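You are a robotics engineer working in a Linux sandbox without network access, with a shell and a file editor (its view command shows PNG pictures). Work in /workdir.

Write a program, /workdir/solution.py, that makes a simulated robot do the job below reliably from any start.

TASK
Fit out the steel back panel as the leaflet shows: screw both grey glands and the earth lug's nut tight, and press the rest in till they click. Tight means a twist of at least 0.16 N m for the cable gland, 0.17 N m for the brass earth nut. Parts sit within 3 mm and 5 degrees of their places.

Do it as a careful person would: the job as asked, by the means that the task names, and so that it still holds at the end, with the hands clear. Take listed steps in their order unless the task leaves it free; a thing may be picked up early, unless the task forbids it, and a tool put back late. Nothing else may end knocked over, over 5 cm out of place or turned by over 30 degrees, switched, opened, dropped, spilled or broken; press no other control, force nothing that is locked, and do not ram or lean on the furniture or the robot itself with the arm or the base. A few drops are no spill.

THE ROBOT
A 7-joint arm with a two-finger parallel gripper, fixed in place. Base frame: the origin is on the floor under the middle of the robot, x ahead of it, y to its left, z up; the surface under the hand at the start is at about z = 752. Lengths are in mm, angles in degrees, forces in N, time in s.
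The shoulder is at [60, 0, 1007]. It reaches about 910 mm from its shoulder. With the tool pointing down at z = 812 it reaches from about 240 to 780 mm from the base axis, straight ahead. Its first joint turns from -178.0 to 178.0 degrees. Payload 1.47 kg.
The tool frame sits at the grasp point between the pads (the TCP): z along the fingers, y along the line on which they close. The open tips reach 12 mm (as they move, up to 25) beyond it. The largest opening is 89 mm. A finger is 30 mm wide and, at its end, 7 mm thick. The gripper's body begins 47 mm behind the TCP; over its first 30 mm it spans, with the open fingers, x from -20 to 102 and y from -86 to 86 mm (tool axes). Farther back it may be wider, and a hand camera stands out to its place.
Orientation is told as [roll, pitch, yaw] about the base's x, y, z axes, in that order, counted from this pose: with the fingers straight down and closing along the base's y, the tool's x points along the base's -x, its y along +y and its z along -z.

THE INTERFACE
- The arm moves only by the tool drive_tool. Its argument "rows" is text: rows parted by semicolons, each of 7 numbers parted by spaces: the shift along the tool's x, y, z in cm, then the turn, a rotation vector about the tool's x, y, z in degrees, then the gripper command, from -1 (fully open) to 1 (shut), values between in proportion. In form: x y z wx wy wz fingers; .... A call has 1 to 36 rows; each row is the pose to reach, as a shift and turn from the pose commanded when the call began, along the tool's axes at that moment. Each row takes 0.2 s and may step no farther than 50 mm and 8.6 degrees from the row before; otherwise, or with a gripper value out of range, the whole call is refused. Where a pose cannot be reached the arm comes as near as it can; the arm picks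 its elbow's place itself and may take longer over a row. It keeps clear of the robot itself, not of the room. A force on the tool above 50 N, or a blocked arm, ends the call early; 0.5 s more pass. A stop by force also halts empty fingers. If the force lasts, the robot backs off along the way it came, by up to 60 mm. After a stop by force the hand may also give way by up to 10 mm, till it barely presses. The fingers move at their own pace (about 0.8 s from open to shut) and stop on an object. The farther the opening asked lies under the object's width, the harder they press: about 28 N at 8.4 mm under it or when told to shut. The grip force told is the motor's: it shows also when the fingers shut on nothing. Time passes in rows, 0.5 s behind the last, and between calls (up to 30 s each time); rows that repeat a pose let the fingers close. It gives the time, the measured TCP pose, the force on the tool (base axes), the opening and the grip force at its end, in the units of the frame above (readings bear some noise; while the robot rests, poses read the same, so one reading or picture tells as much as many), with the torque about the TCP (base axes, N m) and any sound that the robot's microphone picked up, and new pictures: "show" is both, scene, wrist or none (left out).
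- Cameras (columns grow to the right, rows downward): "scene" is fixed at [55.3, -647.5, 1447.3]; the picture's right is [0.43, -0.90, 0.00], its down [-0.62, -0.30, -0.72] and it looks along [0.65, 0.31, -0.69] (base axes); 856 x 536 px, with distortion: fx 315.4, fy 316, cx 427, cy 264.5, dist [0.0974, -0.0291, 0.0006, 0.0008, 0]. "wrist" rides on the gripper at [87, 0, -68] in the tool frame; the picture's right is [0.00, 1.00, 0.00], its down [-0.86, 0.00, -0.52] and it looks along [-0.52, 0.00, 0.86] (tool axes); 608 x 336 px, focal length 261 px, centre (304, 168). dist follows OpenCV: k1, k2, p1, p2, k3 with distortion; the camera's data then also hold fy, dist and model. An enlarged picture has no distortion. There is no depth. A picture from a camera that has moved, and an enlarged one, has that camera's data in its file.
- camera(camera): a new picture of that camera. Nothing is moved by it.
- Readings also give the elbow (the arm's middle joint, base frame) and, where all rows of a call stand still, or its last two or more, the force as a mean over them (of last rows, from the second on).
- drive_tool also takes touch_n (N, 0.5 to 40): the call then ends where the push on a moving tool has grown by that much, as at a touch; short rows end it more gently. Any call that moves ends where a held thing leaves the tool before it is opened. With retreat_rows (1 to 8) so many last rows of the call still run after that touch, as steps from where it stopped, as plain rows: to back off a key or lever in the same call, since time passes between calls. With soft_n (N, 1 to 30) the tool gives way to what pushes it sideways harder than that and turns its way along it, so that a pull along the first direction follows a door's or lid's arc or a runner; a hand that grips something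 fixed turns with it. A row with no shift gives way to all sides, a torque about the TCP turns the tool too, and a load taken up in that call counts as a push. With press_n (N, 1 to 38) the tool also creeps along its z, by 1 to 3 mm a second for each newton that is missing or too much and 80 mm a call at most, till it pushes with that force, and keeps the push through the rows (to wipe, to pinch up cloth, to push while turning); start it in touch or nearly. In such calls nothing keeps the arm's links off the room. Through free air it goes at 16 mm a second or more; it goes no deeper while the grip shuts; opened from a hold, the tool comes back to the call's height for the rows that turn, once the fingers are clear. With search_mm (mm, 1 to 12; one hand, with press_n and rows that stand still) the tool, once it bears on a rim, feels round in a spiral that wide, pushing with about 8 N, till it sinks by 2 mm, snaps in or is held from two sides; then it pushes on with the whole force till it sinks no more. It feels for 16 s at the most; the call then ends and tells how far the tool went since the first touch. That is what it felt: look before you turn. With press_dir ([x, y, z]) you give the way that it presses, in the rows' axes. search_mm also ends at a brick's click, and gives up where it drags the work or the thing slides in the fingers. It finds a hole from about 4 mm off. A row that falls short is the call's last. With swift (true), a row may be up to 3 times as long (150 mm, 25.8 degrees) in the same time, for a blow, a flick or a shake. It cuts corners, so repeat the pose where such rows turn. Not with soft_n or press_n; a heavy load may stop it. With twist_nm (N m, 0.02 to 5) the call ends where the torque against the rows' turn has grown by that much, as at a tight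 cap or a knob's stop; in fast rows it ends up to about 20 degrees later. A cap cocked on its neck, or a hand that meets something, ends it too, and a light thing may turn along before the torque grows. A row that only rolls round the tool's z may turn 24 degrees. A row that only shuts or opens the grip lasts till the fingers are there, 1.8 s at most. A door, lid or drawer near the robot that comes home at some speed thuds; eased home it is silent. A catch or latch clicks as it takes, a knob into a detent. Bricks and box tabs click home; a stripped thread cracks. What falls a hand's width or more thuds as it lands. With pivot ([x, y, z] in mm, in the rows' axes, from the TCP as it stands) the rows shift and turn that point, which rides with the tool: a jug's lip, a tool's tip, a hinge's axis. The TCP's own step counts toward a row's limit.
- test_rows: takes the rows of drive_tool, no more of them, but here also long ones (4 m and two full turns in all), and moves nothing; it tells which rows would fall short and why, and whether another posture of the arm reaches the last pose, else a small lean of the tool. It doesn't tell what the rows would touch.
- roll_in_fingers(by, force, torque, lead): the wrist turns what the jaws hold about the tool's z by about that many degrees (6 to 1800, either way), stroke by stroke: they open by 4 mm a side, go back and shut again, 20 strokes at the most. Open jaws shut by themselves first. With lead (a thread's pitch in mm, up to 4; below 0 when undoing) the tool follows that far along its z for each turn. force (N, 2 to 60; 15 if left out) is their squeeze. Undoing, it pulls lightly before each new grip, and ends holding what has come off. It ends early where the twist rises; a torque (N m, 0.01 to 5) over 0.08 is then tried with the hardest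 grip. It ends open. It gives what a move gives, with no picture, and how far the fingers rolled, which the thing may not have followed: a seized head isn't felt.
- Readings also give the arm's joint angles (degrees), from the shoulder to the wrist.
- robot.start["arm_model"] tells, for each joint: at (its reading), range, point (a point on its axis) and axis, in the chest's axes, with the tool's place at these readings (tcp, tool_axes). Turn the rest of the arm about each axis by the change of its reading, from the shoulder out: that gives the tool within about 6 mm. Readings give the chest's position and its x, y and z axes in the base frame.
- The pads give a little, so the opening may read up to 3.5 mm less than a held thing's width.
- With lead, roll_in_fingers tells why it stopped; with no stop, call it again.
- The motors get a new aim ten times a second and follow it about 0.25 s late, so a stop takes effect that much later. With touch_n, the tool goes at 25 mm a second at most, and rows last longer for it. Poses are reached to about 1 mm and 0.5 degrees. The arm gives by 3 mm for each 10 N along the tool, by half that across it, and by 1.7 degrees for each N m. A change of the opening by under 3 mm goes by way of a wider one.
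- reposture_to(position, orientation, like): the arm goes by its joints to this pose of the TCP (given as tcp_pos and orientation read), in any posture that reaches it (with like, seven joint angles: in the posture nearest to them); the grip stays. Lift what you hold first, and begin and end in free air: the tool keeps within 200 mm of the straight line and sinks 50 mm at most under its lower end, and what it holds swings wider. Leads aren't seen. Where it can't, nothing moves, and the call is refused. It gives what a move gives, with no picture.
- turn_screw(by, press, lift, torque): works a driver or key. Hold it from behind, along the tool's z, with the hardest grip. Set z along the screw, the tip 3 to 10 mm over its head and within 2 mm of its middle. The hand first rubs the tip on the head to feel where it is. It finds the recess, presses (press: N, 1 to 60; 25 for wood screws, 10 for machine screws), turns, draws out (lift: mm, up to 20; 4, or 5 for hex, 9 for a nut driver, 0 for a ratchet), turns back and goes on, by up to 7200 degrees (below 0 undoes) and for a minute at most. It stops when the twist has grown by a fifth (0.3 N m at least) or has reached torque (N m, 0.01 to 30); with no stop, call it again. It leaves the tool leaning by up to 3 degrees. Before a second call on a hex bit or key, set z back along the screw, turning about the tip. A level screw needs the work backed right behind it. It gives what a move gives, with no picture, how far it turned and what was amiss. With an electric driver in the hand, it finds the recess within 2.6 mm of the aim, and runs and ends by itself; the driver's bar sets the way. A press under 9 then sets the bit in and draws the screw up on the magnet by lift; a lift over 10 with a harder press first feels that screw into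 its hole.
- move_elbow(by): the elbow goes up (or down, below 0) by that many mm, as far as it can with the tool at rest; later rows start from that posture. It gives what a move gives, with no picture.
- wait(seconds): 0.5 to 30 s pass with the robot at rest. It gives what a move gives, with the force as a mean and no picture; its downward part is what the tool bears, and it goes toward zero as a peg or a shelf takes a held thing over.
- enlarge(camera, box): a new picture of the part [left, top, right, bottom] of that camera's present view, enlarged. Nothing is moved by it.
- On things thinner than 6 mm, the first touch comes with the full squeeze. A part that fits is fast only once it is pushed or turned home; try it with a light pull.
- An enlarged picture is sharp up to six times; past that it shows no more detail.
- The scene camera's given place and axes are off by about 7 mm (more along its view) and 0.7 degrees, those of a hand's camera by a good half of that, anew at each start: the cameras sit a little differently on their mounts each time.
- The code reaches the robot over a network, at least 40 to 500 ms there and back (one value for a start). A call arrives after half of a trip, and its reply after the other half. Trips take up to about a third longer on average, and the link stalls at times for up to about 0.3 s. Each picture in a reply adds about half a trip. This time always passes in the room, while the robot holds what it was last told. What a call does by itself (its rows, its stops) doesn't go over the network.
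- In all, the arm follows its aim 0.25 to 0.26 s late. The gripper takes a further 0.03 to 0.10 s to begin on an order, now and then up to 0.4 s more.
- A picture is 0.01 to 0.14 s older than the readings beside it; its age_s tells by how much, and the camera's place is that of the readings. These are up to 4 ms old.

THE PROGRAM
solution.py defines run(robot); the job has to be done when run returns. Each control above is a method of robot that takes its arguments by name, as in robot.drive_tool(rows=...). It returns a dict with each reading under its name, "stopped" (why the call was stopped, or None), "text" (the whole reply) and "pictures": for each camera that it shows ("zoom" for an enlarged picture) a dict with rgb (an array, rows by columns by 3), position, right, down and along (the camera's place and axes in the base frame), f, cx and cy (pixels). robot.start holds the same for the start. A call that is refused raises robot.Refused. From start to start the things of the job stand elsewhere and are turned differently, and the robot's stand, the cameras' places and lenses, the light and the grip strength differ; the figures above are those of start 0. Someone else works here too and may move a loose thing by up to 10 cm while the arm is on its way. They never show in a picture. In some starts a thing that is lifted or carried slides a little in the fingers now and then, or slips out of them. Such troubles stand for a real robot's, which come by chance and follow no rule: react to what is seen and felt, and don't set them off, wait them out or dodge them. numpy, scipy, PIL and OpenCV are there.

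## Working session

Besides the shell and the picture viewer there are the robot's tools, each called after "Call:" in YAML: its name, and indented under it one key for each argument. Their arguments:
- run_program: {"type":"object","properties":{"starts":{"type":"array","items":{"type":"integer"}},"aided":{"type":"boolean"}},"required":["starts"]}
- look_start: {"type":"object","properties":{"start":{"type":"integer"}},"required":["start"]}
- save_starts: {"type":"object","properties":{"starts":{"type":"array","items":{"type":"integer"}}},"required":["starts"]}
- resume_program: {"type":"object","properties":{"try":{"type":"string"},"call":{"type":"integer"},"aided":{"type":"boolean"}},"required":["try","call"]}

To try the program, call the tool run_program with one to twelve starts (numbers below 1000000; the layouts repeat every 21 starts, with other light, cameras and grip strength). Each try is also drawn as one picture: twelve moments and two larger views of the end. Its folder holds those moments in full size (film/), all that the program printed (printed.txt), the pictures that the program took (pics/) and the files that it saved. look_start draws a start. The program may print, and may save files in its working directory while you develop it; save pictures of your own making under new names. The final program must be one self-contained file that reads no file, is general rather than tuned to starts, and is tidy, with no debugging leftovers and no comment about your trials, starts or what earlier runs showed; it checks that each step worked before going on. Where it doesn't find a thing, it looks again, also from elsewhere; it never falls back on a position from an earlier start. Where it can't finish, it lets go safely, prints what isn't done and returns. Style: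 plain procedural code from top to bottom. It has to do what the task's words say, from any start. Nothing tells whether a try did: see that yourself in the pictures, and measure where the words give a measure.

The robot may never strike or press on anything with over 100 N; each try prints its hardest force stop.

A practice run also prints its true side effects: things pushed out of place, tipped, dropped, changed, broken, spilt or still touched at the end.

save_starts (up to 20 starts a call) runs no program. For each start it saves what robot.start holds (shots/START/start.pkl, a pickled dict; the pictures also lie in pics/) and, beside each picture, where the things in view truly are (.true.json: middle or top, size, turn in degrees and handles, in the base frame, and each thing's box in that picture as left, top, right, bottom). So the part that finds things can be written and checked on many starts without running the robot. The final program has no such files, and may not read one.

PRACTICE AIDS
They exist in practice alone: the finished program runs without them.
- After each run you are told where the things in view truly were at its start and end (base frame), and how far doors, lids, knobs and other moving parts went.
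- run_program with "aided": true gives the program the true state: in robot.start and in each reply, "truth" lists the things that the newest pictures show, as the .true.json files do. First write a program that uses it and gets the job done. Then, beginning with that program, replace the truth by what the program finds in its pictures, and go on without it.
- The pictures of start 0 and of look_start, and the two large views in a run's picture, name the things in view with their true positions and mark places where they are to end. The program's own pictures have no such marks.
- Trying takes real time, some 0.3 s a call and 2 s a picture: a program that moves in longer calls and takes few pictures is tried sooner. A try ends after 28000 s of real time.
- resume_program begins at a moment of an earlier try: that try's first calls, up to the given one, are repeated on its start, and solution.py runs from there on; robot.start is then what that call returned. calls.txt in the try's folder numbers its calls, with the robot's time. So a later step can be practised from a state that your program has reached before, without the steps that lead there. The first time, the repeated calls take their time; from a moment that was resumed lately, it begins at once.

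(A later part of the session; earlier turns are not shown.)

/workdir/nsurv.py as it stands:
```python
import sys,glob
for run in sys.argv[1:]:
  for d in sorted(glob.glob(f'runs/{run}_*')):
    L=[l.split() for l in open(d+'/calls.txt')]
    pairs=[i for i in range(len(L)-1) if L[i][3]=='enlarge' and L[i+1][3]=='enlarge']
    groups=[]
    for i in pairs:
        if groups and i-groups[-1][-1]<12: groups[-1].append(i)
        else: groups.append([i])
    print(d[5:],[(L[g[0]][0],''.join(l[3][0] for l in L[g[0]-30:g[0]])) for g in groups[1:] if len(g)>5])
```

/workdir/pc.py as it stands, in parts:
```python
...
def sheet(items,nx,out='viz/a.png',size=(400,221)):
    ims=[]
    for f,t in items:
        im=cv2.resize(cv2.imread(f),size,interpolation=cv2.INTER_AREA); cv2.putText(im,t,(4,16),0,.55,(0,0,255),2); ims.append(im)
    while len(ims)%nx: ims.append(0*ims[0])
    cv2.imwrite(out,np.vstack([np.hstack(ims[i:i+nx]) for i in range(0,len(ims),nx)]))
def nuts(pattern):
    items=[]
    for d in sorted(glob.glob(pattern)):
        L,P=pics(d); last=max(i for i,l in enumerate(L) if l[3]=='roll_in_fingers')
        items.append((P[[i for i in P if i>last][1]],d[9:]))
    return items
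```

Call:
run_program:
  starts: [104,86,87,88,89,90,91,92,93,94]

```text
start 104: the program ran to its end; ended at 1842 s after 961 calls; force stops 0; side effects: none; picture: runs/045_start104/film.png
truly, at the start (base frame, mm): earth lug middle [639.0, 238.0, 767.0], turned -45.0 degrees; rubber buffer middle [-48.0, 593.0, 750.0], turned 18.0 degrees; rubber buffer middle [414.0, 546.0, 750.0], turned 159.0 degrees; rubber buffer middle [65.0, 750.0, 750.0], turned -88.0 degrees; rubber buffer middle [194.0, 769.0, 750.0], turned -58.0 degrees; stepped grommet middle [154.0, 394.0, 755.0], turned 84.0 degrees; stepped grommet middle [378.0, 604.0, 752.0], turned 86.0 degrees; stepped grommet middle [255.0, 272.0, 752.0], turned 85.0 degrees; cable clip middle [588.0, -19.0, 751.0], turned 62.0 degrees; cable clip middle [446.0, 135.0, 758.0], turned -66.0 degrees; cable clip middle [617.0, 362.0, 751.0], turned 19.0 degrees; vent grille middle [67.0, 431.0, 753.0], turned -116.0 degrees; green signal lamp middle [340.0, 158.0, 754.0], turned -38.0 degrees; red signal lamp middle [380.0, 124.0, 754.0], turned 56.0 degrees; cable gland middle [471.0, 507.0, 758.0], turned 175.0 degrees; cable gland middle [782.0, 324.0, 758.0], turned 140.0 degrees
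truly, at the end (base frame, mm): earth lug middle [272.0, 470.0, 774.0], turned -45.0 degrees; rubber buffer middle [194.0, 431.0, 773.0], turned -10.0 degrees; rubber buffer middle [431.0, 194.0, 773.0], turned 127.0 degrees; rubber buffer middle [549.0, 311.0, 773.0], turned -149.0 degrees; rubber buffer middle [311.0, 549.0, 773.0], turned -99.0 degrees; stepped grommet middle [246.0, 409.0, 776.0], turned 61.0 degrees; stepped grommet middle [281.0, 373.0, 776.0], turned 136.0 degrees; stepped grommet middle [317.0, 338.0, 776.0], turned 93.0 degrees; cable clip middle [424.0, 318.0, 774.0], turned -45.0 degrees; cable clip middle [385.0, 357.0, 774.0], turned -45.0 degrees; cable clip middle [463.0, 279.0, 774.0], turned 135.0 degrees; vent grille middle [358.0, 458.0, 772.0], turned -45.0 degrees; green signal lamp middle [443.0, 387.0, 775.0], turned -25.0 degrees; red signal lamp middle [482.0, 348.0, 775.0], turned 111.0 degrees; cable gland middle [361.0, 294.0, 780.0], turned 165.0 degrees; cable gland middle [406.0, 248.0, 780.0], turned -135.0 degrees
The panel is fitted out.

start 86: the program ran to its end; ended at 1777 s after 778 calls; force stops 0; side effects: none; picture: runs/045_start86/film.png
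truly, at the start (base frame, mm): earth lug middle [620.0, -283.0, 767.0], turned -90.0 degrees; rubber buffer middle [334.0, 244.0, 750.0], turned 73.0 degrees; rubber buffer middle [413.0, 223.0, 757.0], turned 124.0 degrees; rubber buffer middle [704.0, 245.0, 750.0], turned 80.0 degrees; rubber buffer middle [600.0, 458.0, 750.0], turned 37.0 degrees; stepped grommet middle [352.0, 172.0, 752.0], turned 97.0 degrees; stepped grommet middle [696.0, 16.0, 752.0], turned -110.0 degrees; stepped grommet middle [370.0, 305.0, 752.0], turned 141.0 degrees; cable clip middle [379.0, -451.0, 751.0], turned 96.0 degrees; cable clip middle [359.0, -356.0, 751.0], turned 127.0 degrees; cable clip middle [367.0, -66.0, 751.0], turned 157.0 degrees; vent grille middle [610.0, 335.0, 757.0], turned -90.0 degrees; green signal lamp middle [656.0, -170.0, 754.0], turned -42.0 degrees; red signal lamp middle [703.0, -408.0, 754.0], turned -126.0 degrees; cable gland middle [717.0, -345.0, 758.0], turned 119.0 degrees; cable gland middle [347.0, -193.0, 758.0], turned 65.0 degrees
truly, at the end (base frame, mm): earth lug middle [526.0, 141.0, 774.0], turned -90.0 degrees; rubber buffer middle [442.0, -168.0, 773.0], turned -4.0 degrees; rubber buffer middle [608.0, 168.0, 773.0], turned 47.0 degrees; rubber buffer middle [442.0, 168.0, 773.0], turned 84.0 degrees; rubber buffer middle [608.0, -168.0, 773.0], turned 3.0 degrees; stepped grommet middle [463.0, 115.0, 776.0], turned 134.0 degrees; stepped grommet middle [463.0, 65.0, 776.0], turned -170.0 degrees; stepped grommet middle [463.0, 15.0, 776.0], turned 131.0 degrees; cable clip middle [525.0, -75.0, 774.0], turned 90.0 degrees; cable clip middle [525.0, -20.0, 774.0], turned 90.0 degrees; cable clip middle [525.0, -130.0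, 774.0], turned 90.0 degrees; vent grille middle [577.0, 70.0, 772.0], turned -90.0 degrees; green signal lamp middle [587.0, -40.0, 775.0], turned -34.0 degrees; red signal lamp middle [587.0, -95.0, 775.0], turned -94.0 degrees; cable gland middle [463.0, -112.0, 780.0], turned -180.0 degrees; cable gland middle [463.0, -48.0, 780.0], turned 119.0 degrees
The panel is fitted out.

start 87: the program ran to its end; ended at 1983 s after 1019 calls; force stops 0; side effects: none; picture: runs/045_start87/film.png
truly, at the start (base frame, mm): earth lug middle [519.0, -390.0, 767.0], turned -89.0 degrees; rubber buffer middle [253.0, 13.0, 750.0], turned 119.0 degrees; rubber buffer middle [297.0, 353.0, 750.0], turned -133.0 degrees; rubber buffer middle [574.0, 350.0, 750.0], turned -7.0 degrees; rubber buffer middle [578.0, 109.0, 750.0], turned 85.0 degrees; stepped grommet middle [274.0, -62.0, 752.0], turned -74.0 degrees; stepped grommet middle [486.0, 354.0, 752.0], turned -145.0 degrees; stepped grommet middle [252.0, 142.0, 752.0], turned 70.0 degrees; cable clip middle [252.0, -236.0, 751.0], turned 170.0 degrees; cable clip middle [643.0, -397.0, 751.0], turned -139.0 degrees; cable clip middle [266.0, -133.0, 751.0], turned 157.0 degrees; vent grille middle [621.0, 214.0, 748.0], turned 99.0 degrees; green signal lamp middle [540.0, -320.0, 759.0], turned -79.0 degrees; red signal lamp middle [588.0, -517.0, 754.0], turned -78.0 degrees; cable gland middle [248.0, -447.0, 758.0], turned 54.0 degrees; cable gland middle [445.0, -544.0, 753.0], turned 18.0 degrees
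truly, at the end (base frame, mm): earth lug middle [424.0, 41.0, 774.0], turned -91.0 degrees; rubber buffer middle [508.0, -268.0, 773.0], turned 67.0 degrees; rubber buffer middle [342.0, 68.0, 773.0], turned -176.0 degrees; rubber buffer middle [342.0, -268.0, 773.0], turned -86.0 degrees; rubber buffer middle [508.0, 68.0, 773.0], turned -78.0 degrees; stepped grommet middle [363.0, -85.0, 776.0], turned -134.0 degrees; stepped grommet middle [363.0, -35.0, 776.0], turned 113.0 degrees; stepped grommet middle [363.0, 15.0, 776.0], turned 70.0 degrees; cable clip middle [425.0, -120.0, 774.0], turned 90.0 degrees; cable clip middle [425.0, -230.0, 774.0], turned -90.0 degrees; cable clip middle [425.0, -175.0, 774.0], turned 90.0 degrees; vent grille middle [477.0, -30.0, 772.0], turned -90.0 degrees; green signal lamp middle [487.0, -140.0, 775.0], turned -4.0 degrees; red signal lamp middle [487.0, -195.0, 775.0], turned -154.0 degrees; cable gland middle [363.0, -148.0, 780.0], turned 120.0 degrees; cable gland middle [363.0, -212.0, 780.0], turned -119.0 degrees
The panel is fitted out.

start 88: the program ran to its end; ended at 1794 s after 813 calls; force stops 0; side effects: none; picture: runs/045_start88/film.png
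truly, at the start (base frame, mm): earth lug middle [620.0, -233.0, 767.0], turned -90.0 degrees; rubber buffer middle [353.0, 86.0, 750.0], turned 169.0 degrees; rubber buffer middle [343.0, 207.0, 750.0], turned -72.0 degrees; rubber buffer middle [369.0, 497.0, 750.0], turned 110.0 degrees; rubber buffer middle [530.0, 488.0, 750.0], turned -94.0 degrees; stepped grommet middle [574.0, 503.0, 752.0], turned 180.0 degrees; stepped grommet middle [341.0, 277.0, 752.0], turned 124.0 degrees; stepped grommet middle [607.0, 382.0, 755.0], turned 123.0 degrees; cable clip middle [374.0, -326.0, 748.0], turned 128.0 degrees; cable clip middle [381.0, -188.0, 751.0], turned 135.0 degrees; cable clip middle [474.0, -385.0, 751.0], turned 61.0 degrees; vent grille middle [751.0, 322.0, 748.0], turned 67.0 degrees; green signal lamp middle [708.0, -303.0, 754.0], turned -66.0 degrees; red signal lamp middle [355.0, 44.0, 754.0], turned -122.0 degrees; cable gland middle [672.0, 7.0, 758.0], turned 16.0 degrees; cable gland middle [588.0, -385.0, 753.0], turned -9.0 degrees
truly, at the end (base frame, mm): earth lug middle [524.0, 191.0, 774.0], turned -90.0 degrees; rubber buffer middle [608.0, -118.0, 773.0], turned 158.0 degrees; rubber buffer middle [608.0, 218.0, 773.0], turned -113.0 degrees; rubber buffer middle [442.0, 218.0, 773.0], turned 78.0 degrees; rubber buffer middle [442.0, -118.0, 773.0], turned -164.0 degrees; stepped grommet middle [463.0, 115.0, 776.0], turned -145.0 degrees; stepped grommet middle [463.0, 165.0, 776.0], turned 137.0 degrees; stepped grommet middle [463.0, 65.0, 776.0], turned 141.0 degrees; cable clip middle [525.0, -25.0, 774.0], turned 90.0 degrees; cable clip middle [525.0, -80.0, 774.0], turned 90.0 degrees; cable clip middle [525.0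, 30.0, 774.0], turned -90.0 degrees; vent grille middle [577.0, 120.0, 772.0], turned -90.0 degrees; green signal lamp middle [587.0, 10.0, 775.0], turned 106.0 degrees; red signal lamp middle [587.0, -45.0, 775.0], turned 162.0 degrees; cable gland middle [463.0, 2.0, 780.0], turned -119.0 degrees; cable gland middle [463.0, -62.0, 780.0], turned -179.0 degrees
The panel is fitted out.

start 89: the program ran to its end; ended at 1528 s after 779 calls; force stops 0; side effects: none; picture: runs/045_start89/film.png
truly, at the start (base frame, mm): earth lug middle [344.0, -462.0, 767.0], turned -135.0 degrees; rubber buffer middle [518.0, 27.0, 750.0], turned 136.0 degrees; rubber buffer middle [748.0, 218.0, 750.0], turned -63.0 degrees; rubber buffer middle [388.0, -59.0, 750.0], turned 26.0 degrees; rubber buffer middle [804.0, 63.0, 750.0], turned 58.0 degrees; stepped grommet middle [543.0, 129.0, 752.0], turned 52.0 degrees; stepped grommet middle [597.0, 172.0, 752.0], turned -112.0 degrees; stepped grommet middle [697.0, 196.0, 752.0], turned 158.0 degrees; cable clip middle [205.0, -231.0, 751.0], turned -3.0 degrees; cable clip middle [187.0, -522.0, 751.0], turned -98.0 degrees; cable clip middle [391.0, -522.0, 751.0], turned -124.0 degrees; vent grille middle [774.0, -18.0, 757.0], turned -135.0 degrees; green signal lamp middle [209.0, -600.0, 754.0], turned 35.0 degrees; red signal lamp middle [359.0, -566.0, 754.0], turned -54.0 degrees; cable gland middle [576.0, -316.0, 758.0], turned -134.0 degrees; cable gland middle [33.0, -389.0, 758.0], turned 26.0 degrees
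truly, at the end (base frame, mm): earth lug middle [577.0, -95.0, 774.0], turned -135.0 degrees; rubber buffer middle [300.0, -255.0, 773.0], turned -54.0 degrees; rubber buffer middle [655.0, -134.0, 773.0], turned -136.0 degrees; rubber buffer middle [417.0, -372.0, 773.0], turned -13.0 degrees; rubber buffer middle [537.0, -17.0, 773.0], turned 134.0 degrees; stepped grommet middle [479.0, -105.0, 776.0], turned 53.0 degrees; stepped grommet middle [444.0, -140.0, 776.0], turned -138.0 degrees; stepped grommet middle [515.0, -69.0, 776.0], turned 140.0 degrees; cable clip middle [424.0, -247.0, 774.0], turned 45.0 degrees; cable clip middle [463.0, -209.0, 774.0], turned 45.0 degrees; cable clip middle [385.0, -286.0, 774.0], turned -135.0 degrees; vent grille middle [564.0, -182.0, 772.0], turned -135.0 degrees; green signal lamp middle [493.0, -266.0, 775.0], turned 95.0 degrees; red signal lamp middle [454.0, -305.0, 775.0], turned 128.0 degrees; cable gland middle [400.0, -184.0, 780.0], turned 135.0 degrees; cable gland middle [354.0, -230.0, 780.0], turned 76.0 degrees
The panel is fitted out.

start 90: the program ran to its end; ended at 1980 s after 934 calls; force stops 0; side effects: none; picture: runs/045_start90/film.png
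truly, at the start (base frame, mm): earth lug middle [570.0, -133.0, 767.0], turned -90.0 degrees; rubber buffer middle [503.0, 560.0, 751.0], turned 166.0 degrees; rubber buffer middle [385.0, 567.0, 750.0], turned 70.0 degrees; rubber buffer middle [297.0, 377.0, 750.0], turned 63.0 degrees; rubber buffer middle [610.0, 404.0, 751.0], turned 98.0 degrees; stepped grommet middle [287.0, 172.0, 752.0], turned -157.0 degrees; stepped grommet middle [329.0, 102.0, 752.0], turned 29.0 degrees; stepped grommet middle [617.0, 250.0, 752.0], turned -93.0 degrees; cable clip middle [297.0, -249.0, 751.0], turned 157.0 degrees; cable clip middle [639.0, -90.0, 751.0], turned -37.0 degrees; cable clip middle [680.0, -199.0, 751.0], turned -14.0 degrees; vent grille middle [738.0, 523.0, 748.0], turned 173.0 degrees; green signal lamp middle [554.0, -264.0, 754.0], turned 52.0 degrees; red signal lamp middle [629.0, 107.0, 754.0], turned 160.0 degrees; cable gland middle [733.0, -133.0, 758.0], turned 0.0 degrees; cable gland middle [330.0, -18.0, 758.0], turned -73.0 degrees
truly, at the end (base frame, mm): earth lug middle [475.0, 290.0, 774.0], turned -90.0 degrees; rubber buffer middle [558.0, -18.0, 773.0], turned -157.0 degrees; rubber buffer middle [558.0, 318.0, 773.0], turned 1.0 degrees; rubber buffer middle [392.0, -18.0, 773.0], turned 5.0 degrees; rubber buffer middle [392.0, 318.0, 773.0], turned 135.0 degrees; stepped grommet middle [413.0, 165.0, 776.0], turned -161.0 degrees; stepped grommet middle [413.0, 265.0, 776.0], turned 32.0 degrees; stepped grommet middle [413.0, 215.0, 776.0], turned 156.0 degrees; cable clip middle [475.0, 130.0, 774.0], turned -91.0 degrees; cable clip middle [475.0, 75.0, 774.0], turned 90.0 degrees; cable clip middle [475.0, 20.0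, 774.0], turned 90.0 degrees; vent grille middle [527.0, 220.0, 772.0], turned -90.0 degrees; green signal lamp middle [537.0, 110.0, 775.0], turned 155.0 degrees; red signal lamp middle [537.0, 55.0, 775.0], turned 71.0 degrees; cable gland middle [413.0, 38.0, 780.0], turned 60.0 degrees; cable gland middle [413.0, 102.0, 780.0], turned -60.0 degrees
The panel is fitted out.

start 91: the program ran to its end; ended at 1856 s after 1057 calls; force stops 0; side effects: none; picture: runs/045_start91/film.png
truly, at the start (base frame, mm): earth lug middle [571.0, -136.0, 767.0], turned -98.0 degrees; rubber buffer middle [296.0, 562.0, 750.0], turned -169.0 degrees; rubber buffer middle [661.0, 416.0, 750.0], turned 94.0 degrees; rubber buffer middle [383.0, 407.0, 758.0], turned 52.0 degrees; rubber buffer middle [379.0, 599.0, 750.0], turned -49.0 degrees; stepped grommet middle [298.0, 199.0, 752.0], turned -72.0 degrees; stepped grommet middle [309.0, 261.0, 752.0], turned 70.0 degrees; stepped grommet middle [574.0, 615.0, 752.0], turned -29.0 degrees; cable clip middle [626.0, 131.0, 751.0], turned 76.0 degrees; cable clip middle [444.0, -164.0, 760.0], turned 1.0 degrees; cable clip middle [297.0, -44.0, 751.0], turned 15.0 degrees; vent grille middle [301.0, 481.0, 748.0], turned -3.0 degrees; green signal lamp middle [521.0, -335.0, 754.0], turned 134.0 degrees; red signal lamp middle [332.0, 151.0, 754.0], turned 91.0 degrees; cable gland middle [310.0, -92.0, 758.0], turned 20.0 degrees; cable gland middle [327.0, 40.0, 758.0], turned -123.0 degrees
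truly, at the end (base frame, mm): earth lug middle [474.0, 291.0, 774.0], turned -90.0 degrees; rubber buffer middle [558.0, -18.0, 773.0], turned 119.0 degrees; rubber buffer middle [558.0, 318.0, 773.0], turned 24.0 degrees; rubber buffer middle [392.0, 318.0, 773.0], turned 51.0 degrees; rubber buffer middle [392.0, -18.0, 773.0], turned -112.0 degrees; stepped grommet middle [413.0, 215.0, 776.0], turned -112.0 degrees; stepped grommet middle [413.0, 265.0, 776.0], turned -39.0 degrees; stepped grommet middle [413.0, 165.0, 776.0], turned 37.0 degrees; cable clip middle [475.0, 75.0, 774.0], turned 90.0 degrees; cable clip middle [475.0, 130.0, 774.0], turned 90.0 degrees; cable clip middle [475.0, 20.0, 774.0], turned 90.0 degrees; vent grille middle [527.0, 220.0, 772.0], turned 90.0 degrees; green signal lamp middle [537.0, 110.0, 775.0], turned -170.0 degrees; red signal lamp middle [537.0, 55.0, 775.0], turned 89.0 degrees; cable gland middle [413.0, 38.0, 780.0], turned 61.0 degrees; cable gland middle [413.0, 102.0, 780.0], turned -119.0 degrees
The panel is fitted out.

start 92: the program ran to its end; ended at 1799 s after 797 calls; force stops 0; side effects: none; picture: runs/045_start92/film.png
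truly, at the start (base frame, mm): earth lug middle [344.0, -533.0, 767.0], turned -135.0 degrees; rubber buffer middle [465.0, -39.0, 750.0], turned 23.0 degrees; rubber buffer middle [626.0, 74.0, 751.0], turned -111.0 degrees; rubber buffer middle [517.0, 36.0, 750.0], turned 176.0 degrees; rubber buffer middle [725.0, 75.0, 750.0], turned -58.0 degrees; stepped grommet middle [552.0, 79.0, 752.0], turned 124.0 degrees; stepped grommet middle [875.0, 20.0, 752.0], turned -96.0 degrees; stepped grommet middle [786.0, -62.0, 757.0], turned -171.0 degrees; cable clip middle [274.0, -245.0, 751.0], turned -11.0 degrees; cable clip middle [57.0, -506.0, 751.0], turned 43.0 degrees; cable clip middle [139.0, -358.0, 751.0], turned 130.0 degrees; vent grille middle [723.0, -230.0, 751.0], turned -147.0 degrees; green signal lamp middle [294.0, -392.0, 759.0], turned -59.0 degrees; red signal lamp middle [327.0, -181.0, 754.0], turned -180.0 degrees; cable gland middle [275.0, -517.0, 766.0], turned 143.0 degrees; cable gland middle [438.0, -648.0, 758.0], turned -73.0 degrees
truly, at the end (base frame, mm): earth lug middle [577.0, -165.0, 774.0], turned -135.0 degrees; rubber buffer middle [655.0, -205.0, 773.0], turned -14.0 degrees; rubber buffer middle [537.0, -88.0, 773.0], turned -74.0 degrees; rubber buffer middle [300.0, -325.0, 773.0], turned 105.0 degrees; rubber buffer middle [417.0, -443.0, 773.0], turned -145.0 degrees; stepped grommet middle [515.0, -140.0, 776.0], turned 117.0 degrees; stepped grommet middle [444.0, -211.0, 776.0], turned -51.0 degrees; stepped grommet middle [479.0, -175.0, 776.0], turned -71.0 degrees; cable clip middle [424.0, -318.0, 774.0], turned 45.0 degrees; cable clip middle [385.0, -357.0, 774.0], turned 45.0 degrees; cable clip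 middle [463.0, -279.0, 774.0], turned -135.0 degrees; vent grille middle [564.0, -252.0, 772.0], turned 45.0 degrees; green signal lamp middle [493.0, -337.0, 775.0], turned 26.0 degrees; red signal lamp middle [454.0, -376.0, 775.0], turned 168.0 degrees; cable gland middle [400.0, -255.0, 780.0], turned -165.0 degrees; cable gland middle [354.0, -300.0, 780.0], turned -45.0 degrees
The panel is fitted out.

start 93: the program ran to its end; ended at 1917 s after 1020 calls; force stops 0; side effects: none; picture: runs/045_start93/film.png
truly, at the start (base frame, mm): earth lug middle [670.0, -83.0, 767.0], turned -90.0 degrees; rubber buffer middle [709.0, 428.0, 751.0], turned 17.0 degrees; rubber buffer middle [659.0, 526.0, 753.0], turned 139.0 degrees; rubber buffer middle [735.0, 264.0, 751.0], turned -59.0 degrees; rubber buffer middle [435.0, 350.0, 750.0], turned -74.0 degrees; stepped grommet middle [424.0, 570.0, 752.0], turned 9.0 degrees; stepped grommet middle [449.0, 642.0, 752.0], turned -171.0 degrees; stepped grommet middle [436.0, 248.0, 752.0], turned -94.0 degrees; cable clip middle [720.0, -32.0, 751.0], turned -175.0 degrees; cable clip middle [484.0, -21.0, 751.0], turned 0.0 degrees; cable clip middle [439.0, -53.0, 752.0], turned 130.0 degrees; vent grille middle [798.0, 445.0, 748.0], turned -133.0 degrees; green signal lamp middle [382.0, -124.0, 754.0], turned -72.0 degrees; red signal lamp middle [396.0, -189.0, 754.0], turned 26.0 degrees; cable gland middle [407.0, 142.0, 758.0], turned 23.0 degrees; cable gland middle [401.0, 75.0, 758.0], turned 142.0 degrees
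truly, at the end (base frame, mm): earth lug middle [576.0, 340.0, 774.0], turned -90.0 degrees; rubber buffer middle [658.0, 32.0, 773.0], turned 53.0 degrees; rubber buffer middle [658.0, 368.0, 773.0], turned 163.0 degrees; rubber buffer middle [492.0, 368.0, 773.0], turned 57.0 degrees; rubber buffer middle [492.0, 32.0, 773.0], turned -73.0 degrees; stepped grommet middle [513.0, 215.0, 776.0], turned 36.0 degrees; stepped grommet middle [513.0, 315.0, 776.0], turned -85.0 degrees; stepped grommet middle [513.0, 265.0, 776.0], turned -11.0 degrees; cable clip middle [575.0, 70.0, 774.0], turned -89.0 degrees; cable clip middle [575.0, 180.0, 774.0], turned 90.0 degrees; cable clip middle [575.0, 125.0, 774.0], turned -90.0 degrees; vent grille middle [627.0, 270.0, 772.0], turned -90.0 degrees; green signal lamp middle [637.0, 160.0, 775.0], turned -43.0 degrees; red signal lamp middle [637.0, 105.0, 775.0], turned 71.0 degrees; cable gland middle [513.0, 88.0, 780.0], turned -1.0 degrees; cable gland middle [513.0, 152.0, 780.0], turned 120.0 degrees
The panel is fitted out.

start 94: the program ran to its end; ended at 1791 s after 968 calls; force stops 0; side effects: none; picture: runs/045_start94/film.png
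truly, at the start (base frame, mm): earth lug middle [520.0, 17.0, 767.0], turned -90.0 degrees; rubber buffer middle [255.0, 486.0, 750.0], turned 54.0 degrees; rubber buffer middle [449.0, 738.0, 750.0], turned -169.0 degrees; rubber buffer middle [449.0, 524.0, 757.0], turned 180.0 degrees; rubber buffer middle [260.0, 291.0, 750.0], turned 108.0 degrees; stepped grommet middle [250.0, 613.0, 752.0], turned 27.0 degrees; stepped grommet middle [577.0, 420.0, 752.0], turned 85.0 degrees; stepped grommet middle [255.0, 775.0, 752.0], turned -67.0 degrees; cable clip middle [239.0, 95.0, 751.0], turned 10.0 degrees; cable clip middle [581.0, 85.0, 751.0], turned 172.0 degrees; cable clip middle [404.0, -112.0, 751.0], turned -12.0 degrees; vent grille middle [509.0, 636.0, 757.0], turned -90.0 degrees; green signal lamp middle [673.0, 90.0, 754.0], turned 25.0 degrees; red signal lamp middle [260.0, 157.0, 754.0], turned 34.0 degrees; cable gland middle [262.0, 20.0, 753.0], turned 88.0 degrees; cable gland middle [565.0, 205.0, 758.0], turned 66.0 degrees
truly, at the end (base frame, mm): earth lug middle [425.0, 440.0, 774.0], turned -90.0 degrees; rubber buffer middle [342.0, 132.0, 773.0], turned 22.0 degrees; rubber buffer middle [508.0, 468.0, 773.0], turned -178.0 degrees; rubber buffer middle [342.0, 468.0, 773.0], turned 118.0 degrees; rubber buffer middle [508.0, 132.0, 773.0], turned 71.0 degrees; stepped grommet middle [363.0, 365.0, 776.0], turned 8.0 degrees; stepped grommet middle [363.0, 315.0, 776.0], turned -31.0 degrees; stepped grommet middle [363.0, 415.0, 776.0], turned 25.0 degrees; cable clip middle [425.0, 170.0, 774.0], turned 90.0 degrees; cable clip middle [425.0, 225.0, 774.0], turned -90.0 degrees; cable clip middle [425.0, 280.0, 774.0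], turned 90.0 degrees; vent grille middle [477.0, 370.0, 772.0], turned 90.0 degrees; green signal lamp middle [487.0, 260.0, 775.0], turned 52.0 degrees; red signal lamp middle [487.0, 205.0, 775.0], turned 78.0 degrees; cable gland middle [363.0, 188.0, 780.0], turned 130.0 degrees; cable gland middle [363.0, 252.0, 780.0], turned -117.0 degrees
The panel is fitted out.
```

```bash
cd /workdir; md5sum solution.py sol_v045.py; python3 -c "from pc import *; sheet(nuts('runs/045_*'),4)"; python3 nsurv.py 045; ls runs | tail -12
```

```text
75145744d1ea7860cf8f67acc025c4cf  solution.py
75145744d1ea7860cf8f67acc025c4cf  sol_v045.py
045_start104 [('120', 'rrdddddrrrderderderderrdedrrrd')]
045_start86 []
045_start87 [('360', 'derderdedrderderderderderdedrd')]
045_start88 []
045_start89 [('593', 'deddddrderderdedrdeddddddddrrd')]
045_start90 [('342', 'edddddddddrderderderderrdedrrd')]
045_start91 [('220', 'drderderdedrdedddddddddddddrrd'), ('444', 'ddddedrderderdedrdedddddddddrd'), ('638', 'edrderderrdedrrdeddddddddddrrd')]
045_start92 []
045_start93 []
045_start94 [('543', 'dddddedddddrrderderderderderrd')]
044_start15
044_start20
045_start104
045_start86
045_start87
045_start88
045_start89
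045_start90
045_start91
045_start92
045_start93
045_start94
```

View /workdir/viz/a.png

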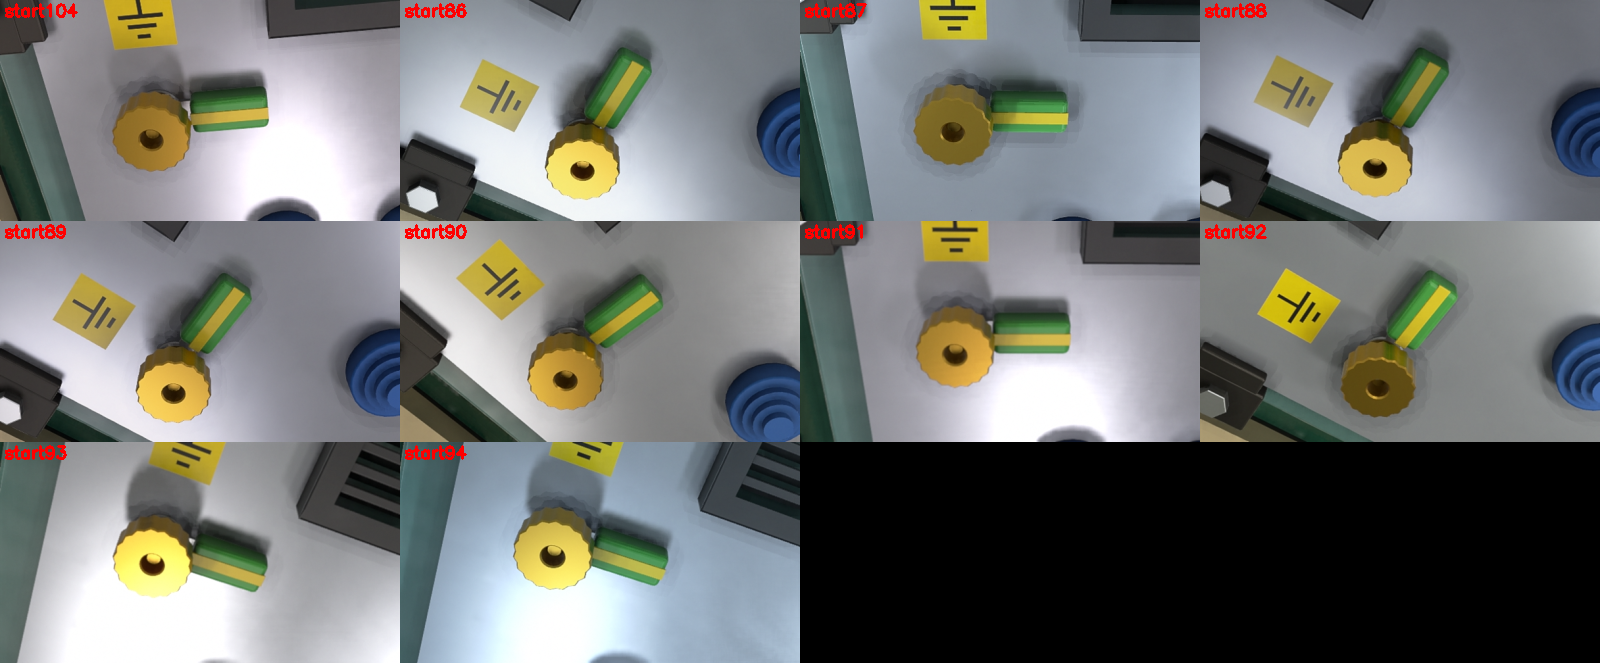

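```bash
cd /workdir; cat nsurv.py; for d in runs/045_*; do echo == $d; ls $d | head -20 | tr '\n' ' '; echo; cat $d/printed.txt | tail -15; done
```

```text
import sys,glob
for run in sys.argv[1:]:
  for d in sorted(glob.glob(f'runs/{run}_*')):
    L=[l.split() for l in open(d+'/calls.txt')]
    pairs=[i for i in range(len(L)-1) if L[i][3]=='enlarge' and L[i+1][3]=='enlarge']
    groups=[]
    for i in pairs:
        if groups and i-groups[-1][-1]<12: groups[-1].append(i)
        else: groups.append([i])
    print(d[5:],[(L[g[0]][0],''.join(l[3][0] for l in L[g[0]-30:g[0]])) for g in groups[1:] if len(g)>5])
== runs/045_start104
calls.txt film film.png pics printed.txt solution.py 
The panel is fitted out.
== runs/045_start86
calls.txt film film.png pics printed.txt solution.py 
The panel is fitted out.
== runs/045_start87
calls.txt film film.png pics printed.txt solution.py 
The panel is fitted out.
== runs/045_start88
calls.txt film film.png pics printed.txt solution.py 
The panel is fitted out.
== runs/045_start89
calls.txt film film.png pics printed.txt solution.py 
The panel is fitted out.
== runs/045_start90
calls.txt film film.png pics printed.txt solution.py 
The panel is fitted out.
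== runs/045_start91
calls.txt film film.png pics printed.txt solution.py 
The panel is fitted out.
== runs/045_start92
calls.txt film film.png pics printed.txt solution.py 
The panel is fitted out.
== runs/045_start93
calls.txt film film.png pics printed.txt solution.py 
The panel is fitted out.
== runs/045_start94
calls.txt film film.png pics printed.txt solution.py 
The panel is fitted out.
```

```bash
cd /workdir; show(){ echo "=== $1 @ $2"; awk -v n=$2 '$1>=n-22 && $1<=n+1' runs/045_start$1/calls.txt | cut -c1-190; }; show 104 120; show 87 360; show 89 593; show 90 342; show 91 220; show 91 444; show 91 638; show 94 543
```

```text
=== 104 @ 120
98 136.9 s reposture_to
99 138.7 s reposture_to
100 139.6 s drive_tool
101 139.7 s enlarge
102 145.1 s reposture_to
103 145.9 s drive_tool
104 146.0 s enlarge
105 148.9 s reposture_to
106 149.7 s drive_tool
107 149.8 s enlarge
108 154.4 s reposture_to
109 155.2 s drive_tool
110 155.3 s enlarge
111 158.0 s reposture_to
112 159.7 s reposture_to
113 160.5 s drive_tool
114 160.6 s enlarge
115 166.9 s drive_tool
116 169.4 s reposture_to
117 171.7 s reposture_to
118 172.7 s reposture_to
119 173.5 s drive_tool
120 173.6 s enlarge
121 173.9 s enlarge
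=== 87 @ 360
338 690.5 s drive_tool
339 693.7 s reposture_to
340 694.6 s drive_tool
341 694.8 s enlarge
342 696.2 s reposture_to
343 697.1 s drive_tool
344 697.2 s enlarge
345 699.5 s reposture_to
346 700.4 s drive_tool
347 700.6 s enlarge
348 705.0 s reposture_to
349 705.9 s drive_tool
350 706.0 s enlarge
351 711.3 s reposture_to
352 712.2 s drive_tool
353 712.4 s enlarge
354 714.6 s reposture_to
355 715.5 s drive_tool
356 715.7 s enlarge
357 721.2 s drive_tool
358 723.8 s reposture_to
359 724.7 s drive_tool
360 724.9 s enlarge
361 725.2 s enlarge
=== 89 @ 593
571 1223.3 s enlarge
572 1225.7 s reposture_to
573 1226.5 s drive_tool
574 1226.6 s enlarge
575 1229.1 s reposture_to
576 1230.0 s drive_tool
577 1230.1 s enlarge
578 1232.4 s drive_tool
579 1234.9 s reposture_to
580 1235.8 s drive_tool
581 1235.9 s enlarge
582 1238.1 s drive_tool
583 1241.1 s drive_tool
584 1242.8 s drive_tool
585 1244.2 s drive_tool
586 1245.9 s drive_tool
587 1248.4 s drive_tool
588 1249.9 s drive_tool
589 1251.9 s drive_tool
590 1253.9 s reposture_to
591 1256.5 s reposture_to
592 1258.1 s drive_tool
593 1258.2 s enlarge
594 1258.4 s enlarge
=== 90 @ 342
320 695.9 s drive_tool
321 698.1 s drive_tool
322 699.7 s reposture_to
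323 700.8 s drive_tool
324 701.1 s enlarge
325 703.5 s reposture_to
326 704.5 s drive_tool
327 704.9 s enlarge
328 709.2 s reposture_to
329 710.3 s drive_tool
330 710.6 s enlarge
331 715.6 s reposture_to
332 716.6 s drive_tool
333 717.0 s enlarge
334 719.9 s reposture_to
335 722.7 s reposture_to
336 723.7 s drive_tool
337 724.0 s enlarge
338 730.0 s drive_tool
339 733.0 s reposture_to
340 736.1 s reposture_to
341 737.1 s drive_tool
342 737.4 s enlarge
343 737.9 s enlarge
=== 91 @ 220
198 342.9 s drive_tool
199 343.0 s enlarge
200 346.1 s drive_tool
201 348.8 s reposture_to
202 349.6 s drive_tool
203 349.6 s enlarge
204 351.7 s drive_tool
205 354.6 s drive_tool
206 355.8 s drive_tool
207 356.8 s drive_tool
208 357.8 s drive_tool
209 358.7 s drive_tool
210 359.7 s drive_tool
211 360.9 s drive_tool
212 362.4 s drive_tool
213 364.1 s drive_tool
214 368.0 s drive_tool
215 369.3 s drive_tool
216 371.5 s drive_tool
217 374.0 s reposture_to
218 376.5 s reposture_to
219 378.1 s drive_tool
220 378.1 s enlarge
221 378.2 s enlarge
=== 91 @ 444
422 774.2 s enlarge
423 776.3 s reposture_to
424 777.1 s drive_tool
425 777.1 s enlarge
426 779.7 s reposture_to
427 780.5 s drive_tool
428 780.6 s enlarge
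429 783.6 s drive_tool
430 786.6 s reposture_to
431 787.4 s drive_tool
432 787.5 s enlarge
433 789.5 s drive_tool
434 792.7 s drive_tool
435 794.3 s drive_tool
436 795.2 s drive_tool
437 796.6 s drive_tool
438 798.3 s drive_tool
439 801.1 s drive_tool
440 802.5 s drive_tool
441 804.5 s drive_tool
442 807.2 s reposture_to
443 808.0 s drive_tool
444 808.1 s enlarge
445 808.2 s enlarge
=== 91 @ 638
616 1053.3 s reposture_to
617 1054.1 s reposture_to
618 1054.9 s drive_tool
619 1055.0 s enlarge
620 1058.8 s drive_tool
621 1059.7 s reposture_to
622 1062.2 s reposture_to
623 1063.0 s drive_tool
624 1063.1 s enlarge
625 1065.1 s drive_tool
626 1068.1 s drive_tool
627 1069.7 s drive_tool
628 1070.7 s drive_tool
629 1071.6 s drive_tool
630 1072.6 s drive_tool
631 1073.6 s drive_tool
632 1075.2 s drive_tool
633 1076.9 s drive_tool
634 1078.9 s drive_tool
635 1081.1 s reposture_to
636 1083.4 s reposture_to
637 1084.2 s drive_tool
638 1084.2 s enlarge
639 1084.3 s enlarge
=== 94 @ 543
521 976.8 s drive_tool
522 978.8 s drive_tool
523 980.4 s drive_tool
524 982.7 s reposture_to
525 983.6 s reposture_to
526 984.4 s drive_tool
527 984.5 s enlarge
528 986.7 s reposture_to
529 987.5 s drive_tool
530 987.6 s enlarge
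531 990.0 s reposture_to
532 990.8 s drive_tool
533 990.9 s enlarge
534 997.8 s reposture_to
535 998.5 s drive_tool
536 998.6 s enlarge
537 1000.2 s reposture_to
538 1001.0 s drive_tool
539 1001.1 s enlarge
540 1006.8 s reposture_to
541 1009.4 s reposture_to
542 1010.2 s drive_tool
543 1010.2 s enlarge
544 1010.3 s enlarge
```

```bash
cd /workdir; wc -l solution.py; grep -n "^def " solution.py | tail -50; sed -n '/^def run/,$p' solution.py
```

```text
1863 solution.py
1099:def tool_at(p, R, held_p, held_R):
1105:def crowding(p, R, width, opening):
1120:def handiest(p, R, cost, width, opening, best=np.inf, suits=lambda k: True):
1143:def seat_pose(job, held, spare=0):
1150:def rest_pose(held, near, job=None, spare=0):
1184:def grasps(kind, hold, across):
1219:def squared_up(part):
1233:def plan_grasp(part, job=None, skew=(0, 0, 0), steepest=np.inf, placed=True):
1274:def pinches(part):
1294:def plan_pinch(part):
1311:def middle_of(part):
1315:def colours_from_afar(name):
1319:def may_be(part, name):
1325:def forget(part):
1329:def picture_of(kind, p, R):
1334:def inspect(part):
1368:def still_there(part):
1376:def holding():
1383:def measure_hold():
1404:def go_near(p, R, way, least):
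1414:def creep_to(p, R, step, touch):
1419:def lower_to_touch():
1423:def let_go(opening):
1432:def pick(part, grasp):
1455:def put_down(part, job):
1471:def drag_nearer(part):
1502:def press(force, **search):
1510:def clicked():
1515:def click_in(job, p):
1524:def poke(job):
1537:def slip_on(job, p, R):
1552:def start_thread(job, p, R):
1561:def roll(job, by, torque):
1568:def over_thread(job, left):
1574:def pull_up(job):
1588:def tighten(job, left):
1612:def looks_seated(job, R):
1622:def seat(part, job):
1655:def come_down_to(p, R, opening):
1663:def lug_turn(lug):
1677:def swing_lug(lug, turned):
1687:def align_lug(lug, nut=None):
1708:def list_jobs():
1724:def survey(colour, offset):
1756:def find(name):
1768:def neighbours(part):
1777:def choose_grasp(part, job):
1792:def do(job):
1828:def do_all(jobs):
1839:def run(robot):
def run(robot):
    start = robot.start
    S.robot, S.opening, S.held, S.heard = robot, FULL_OPENING, None, []
    S.shoulder = start["chest position"] + start["arm_model"]["point"][0] @ np.array(start["chest axes"])
    S.mount, S.dice = np.zeros(6), np.random.default_rng(0)
    S.parts, S.blanks = [], []  # what lies on the bench, and the places that proved empty
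    S.first, S.stale = None, True  # the first survey, and whether a new one is due
    S.ground, S.furnished = draw_ground(), False
    S.furniture = np.float32(map_places(np.array([0, 140]), 0)[1] > 0) * LEAFLET_SIZE[2]  # till it has been seen
    take(start)
    update_world()
    if not locate_panel():
        print("Nothing is done: the panel was not found.")
        return
    jobs = list_jobs()
    try:
        do_all(jobs)
    except robot.Refused as refusal:
        print(f"A move was refused: {refusal}")
    if holding():
        lower_to_touch()
        let_go(S.held.opening)
    shift(60 * Z)
    left = [job.kind for job in jobs if not job.done]
    print("Not done: " + ", ".join(left) if left else "The panel is fitted out.")
```

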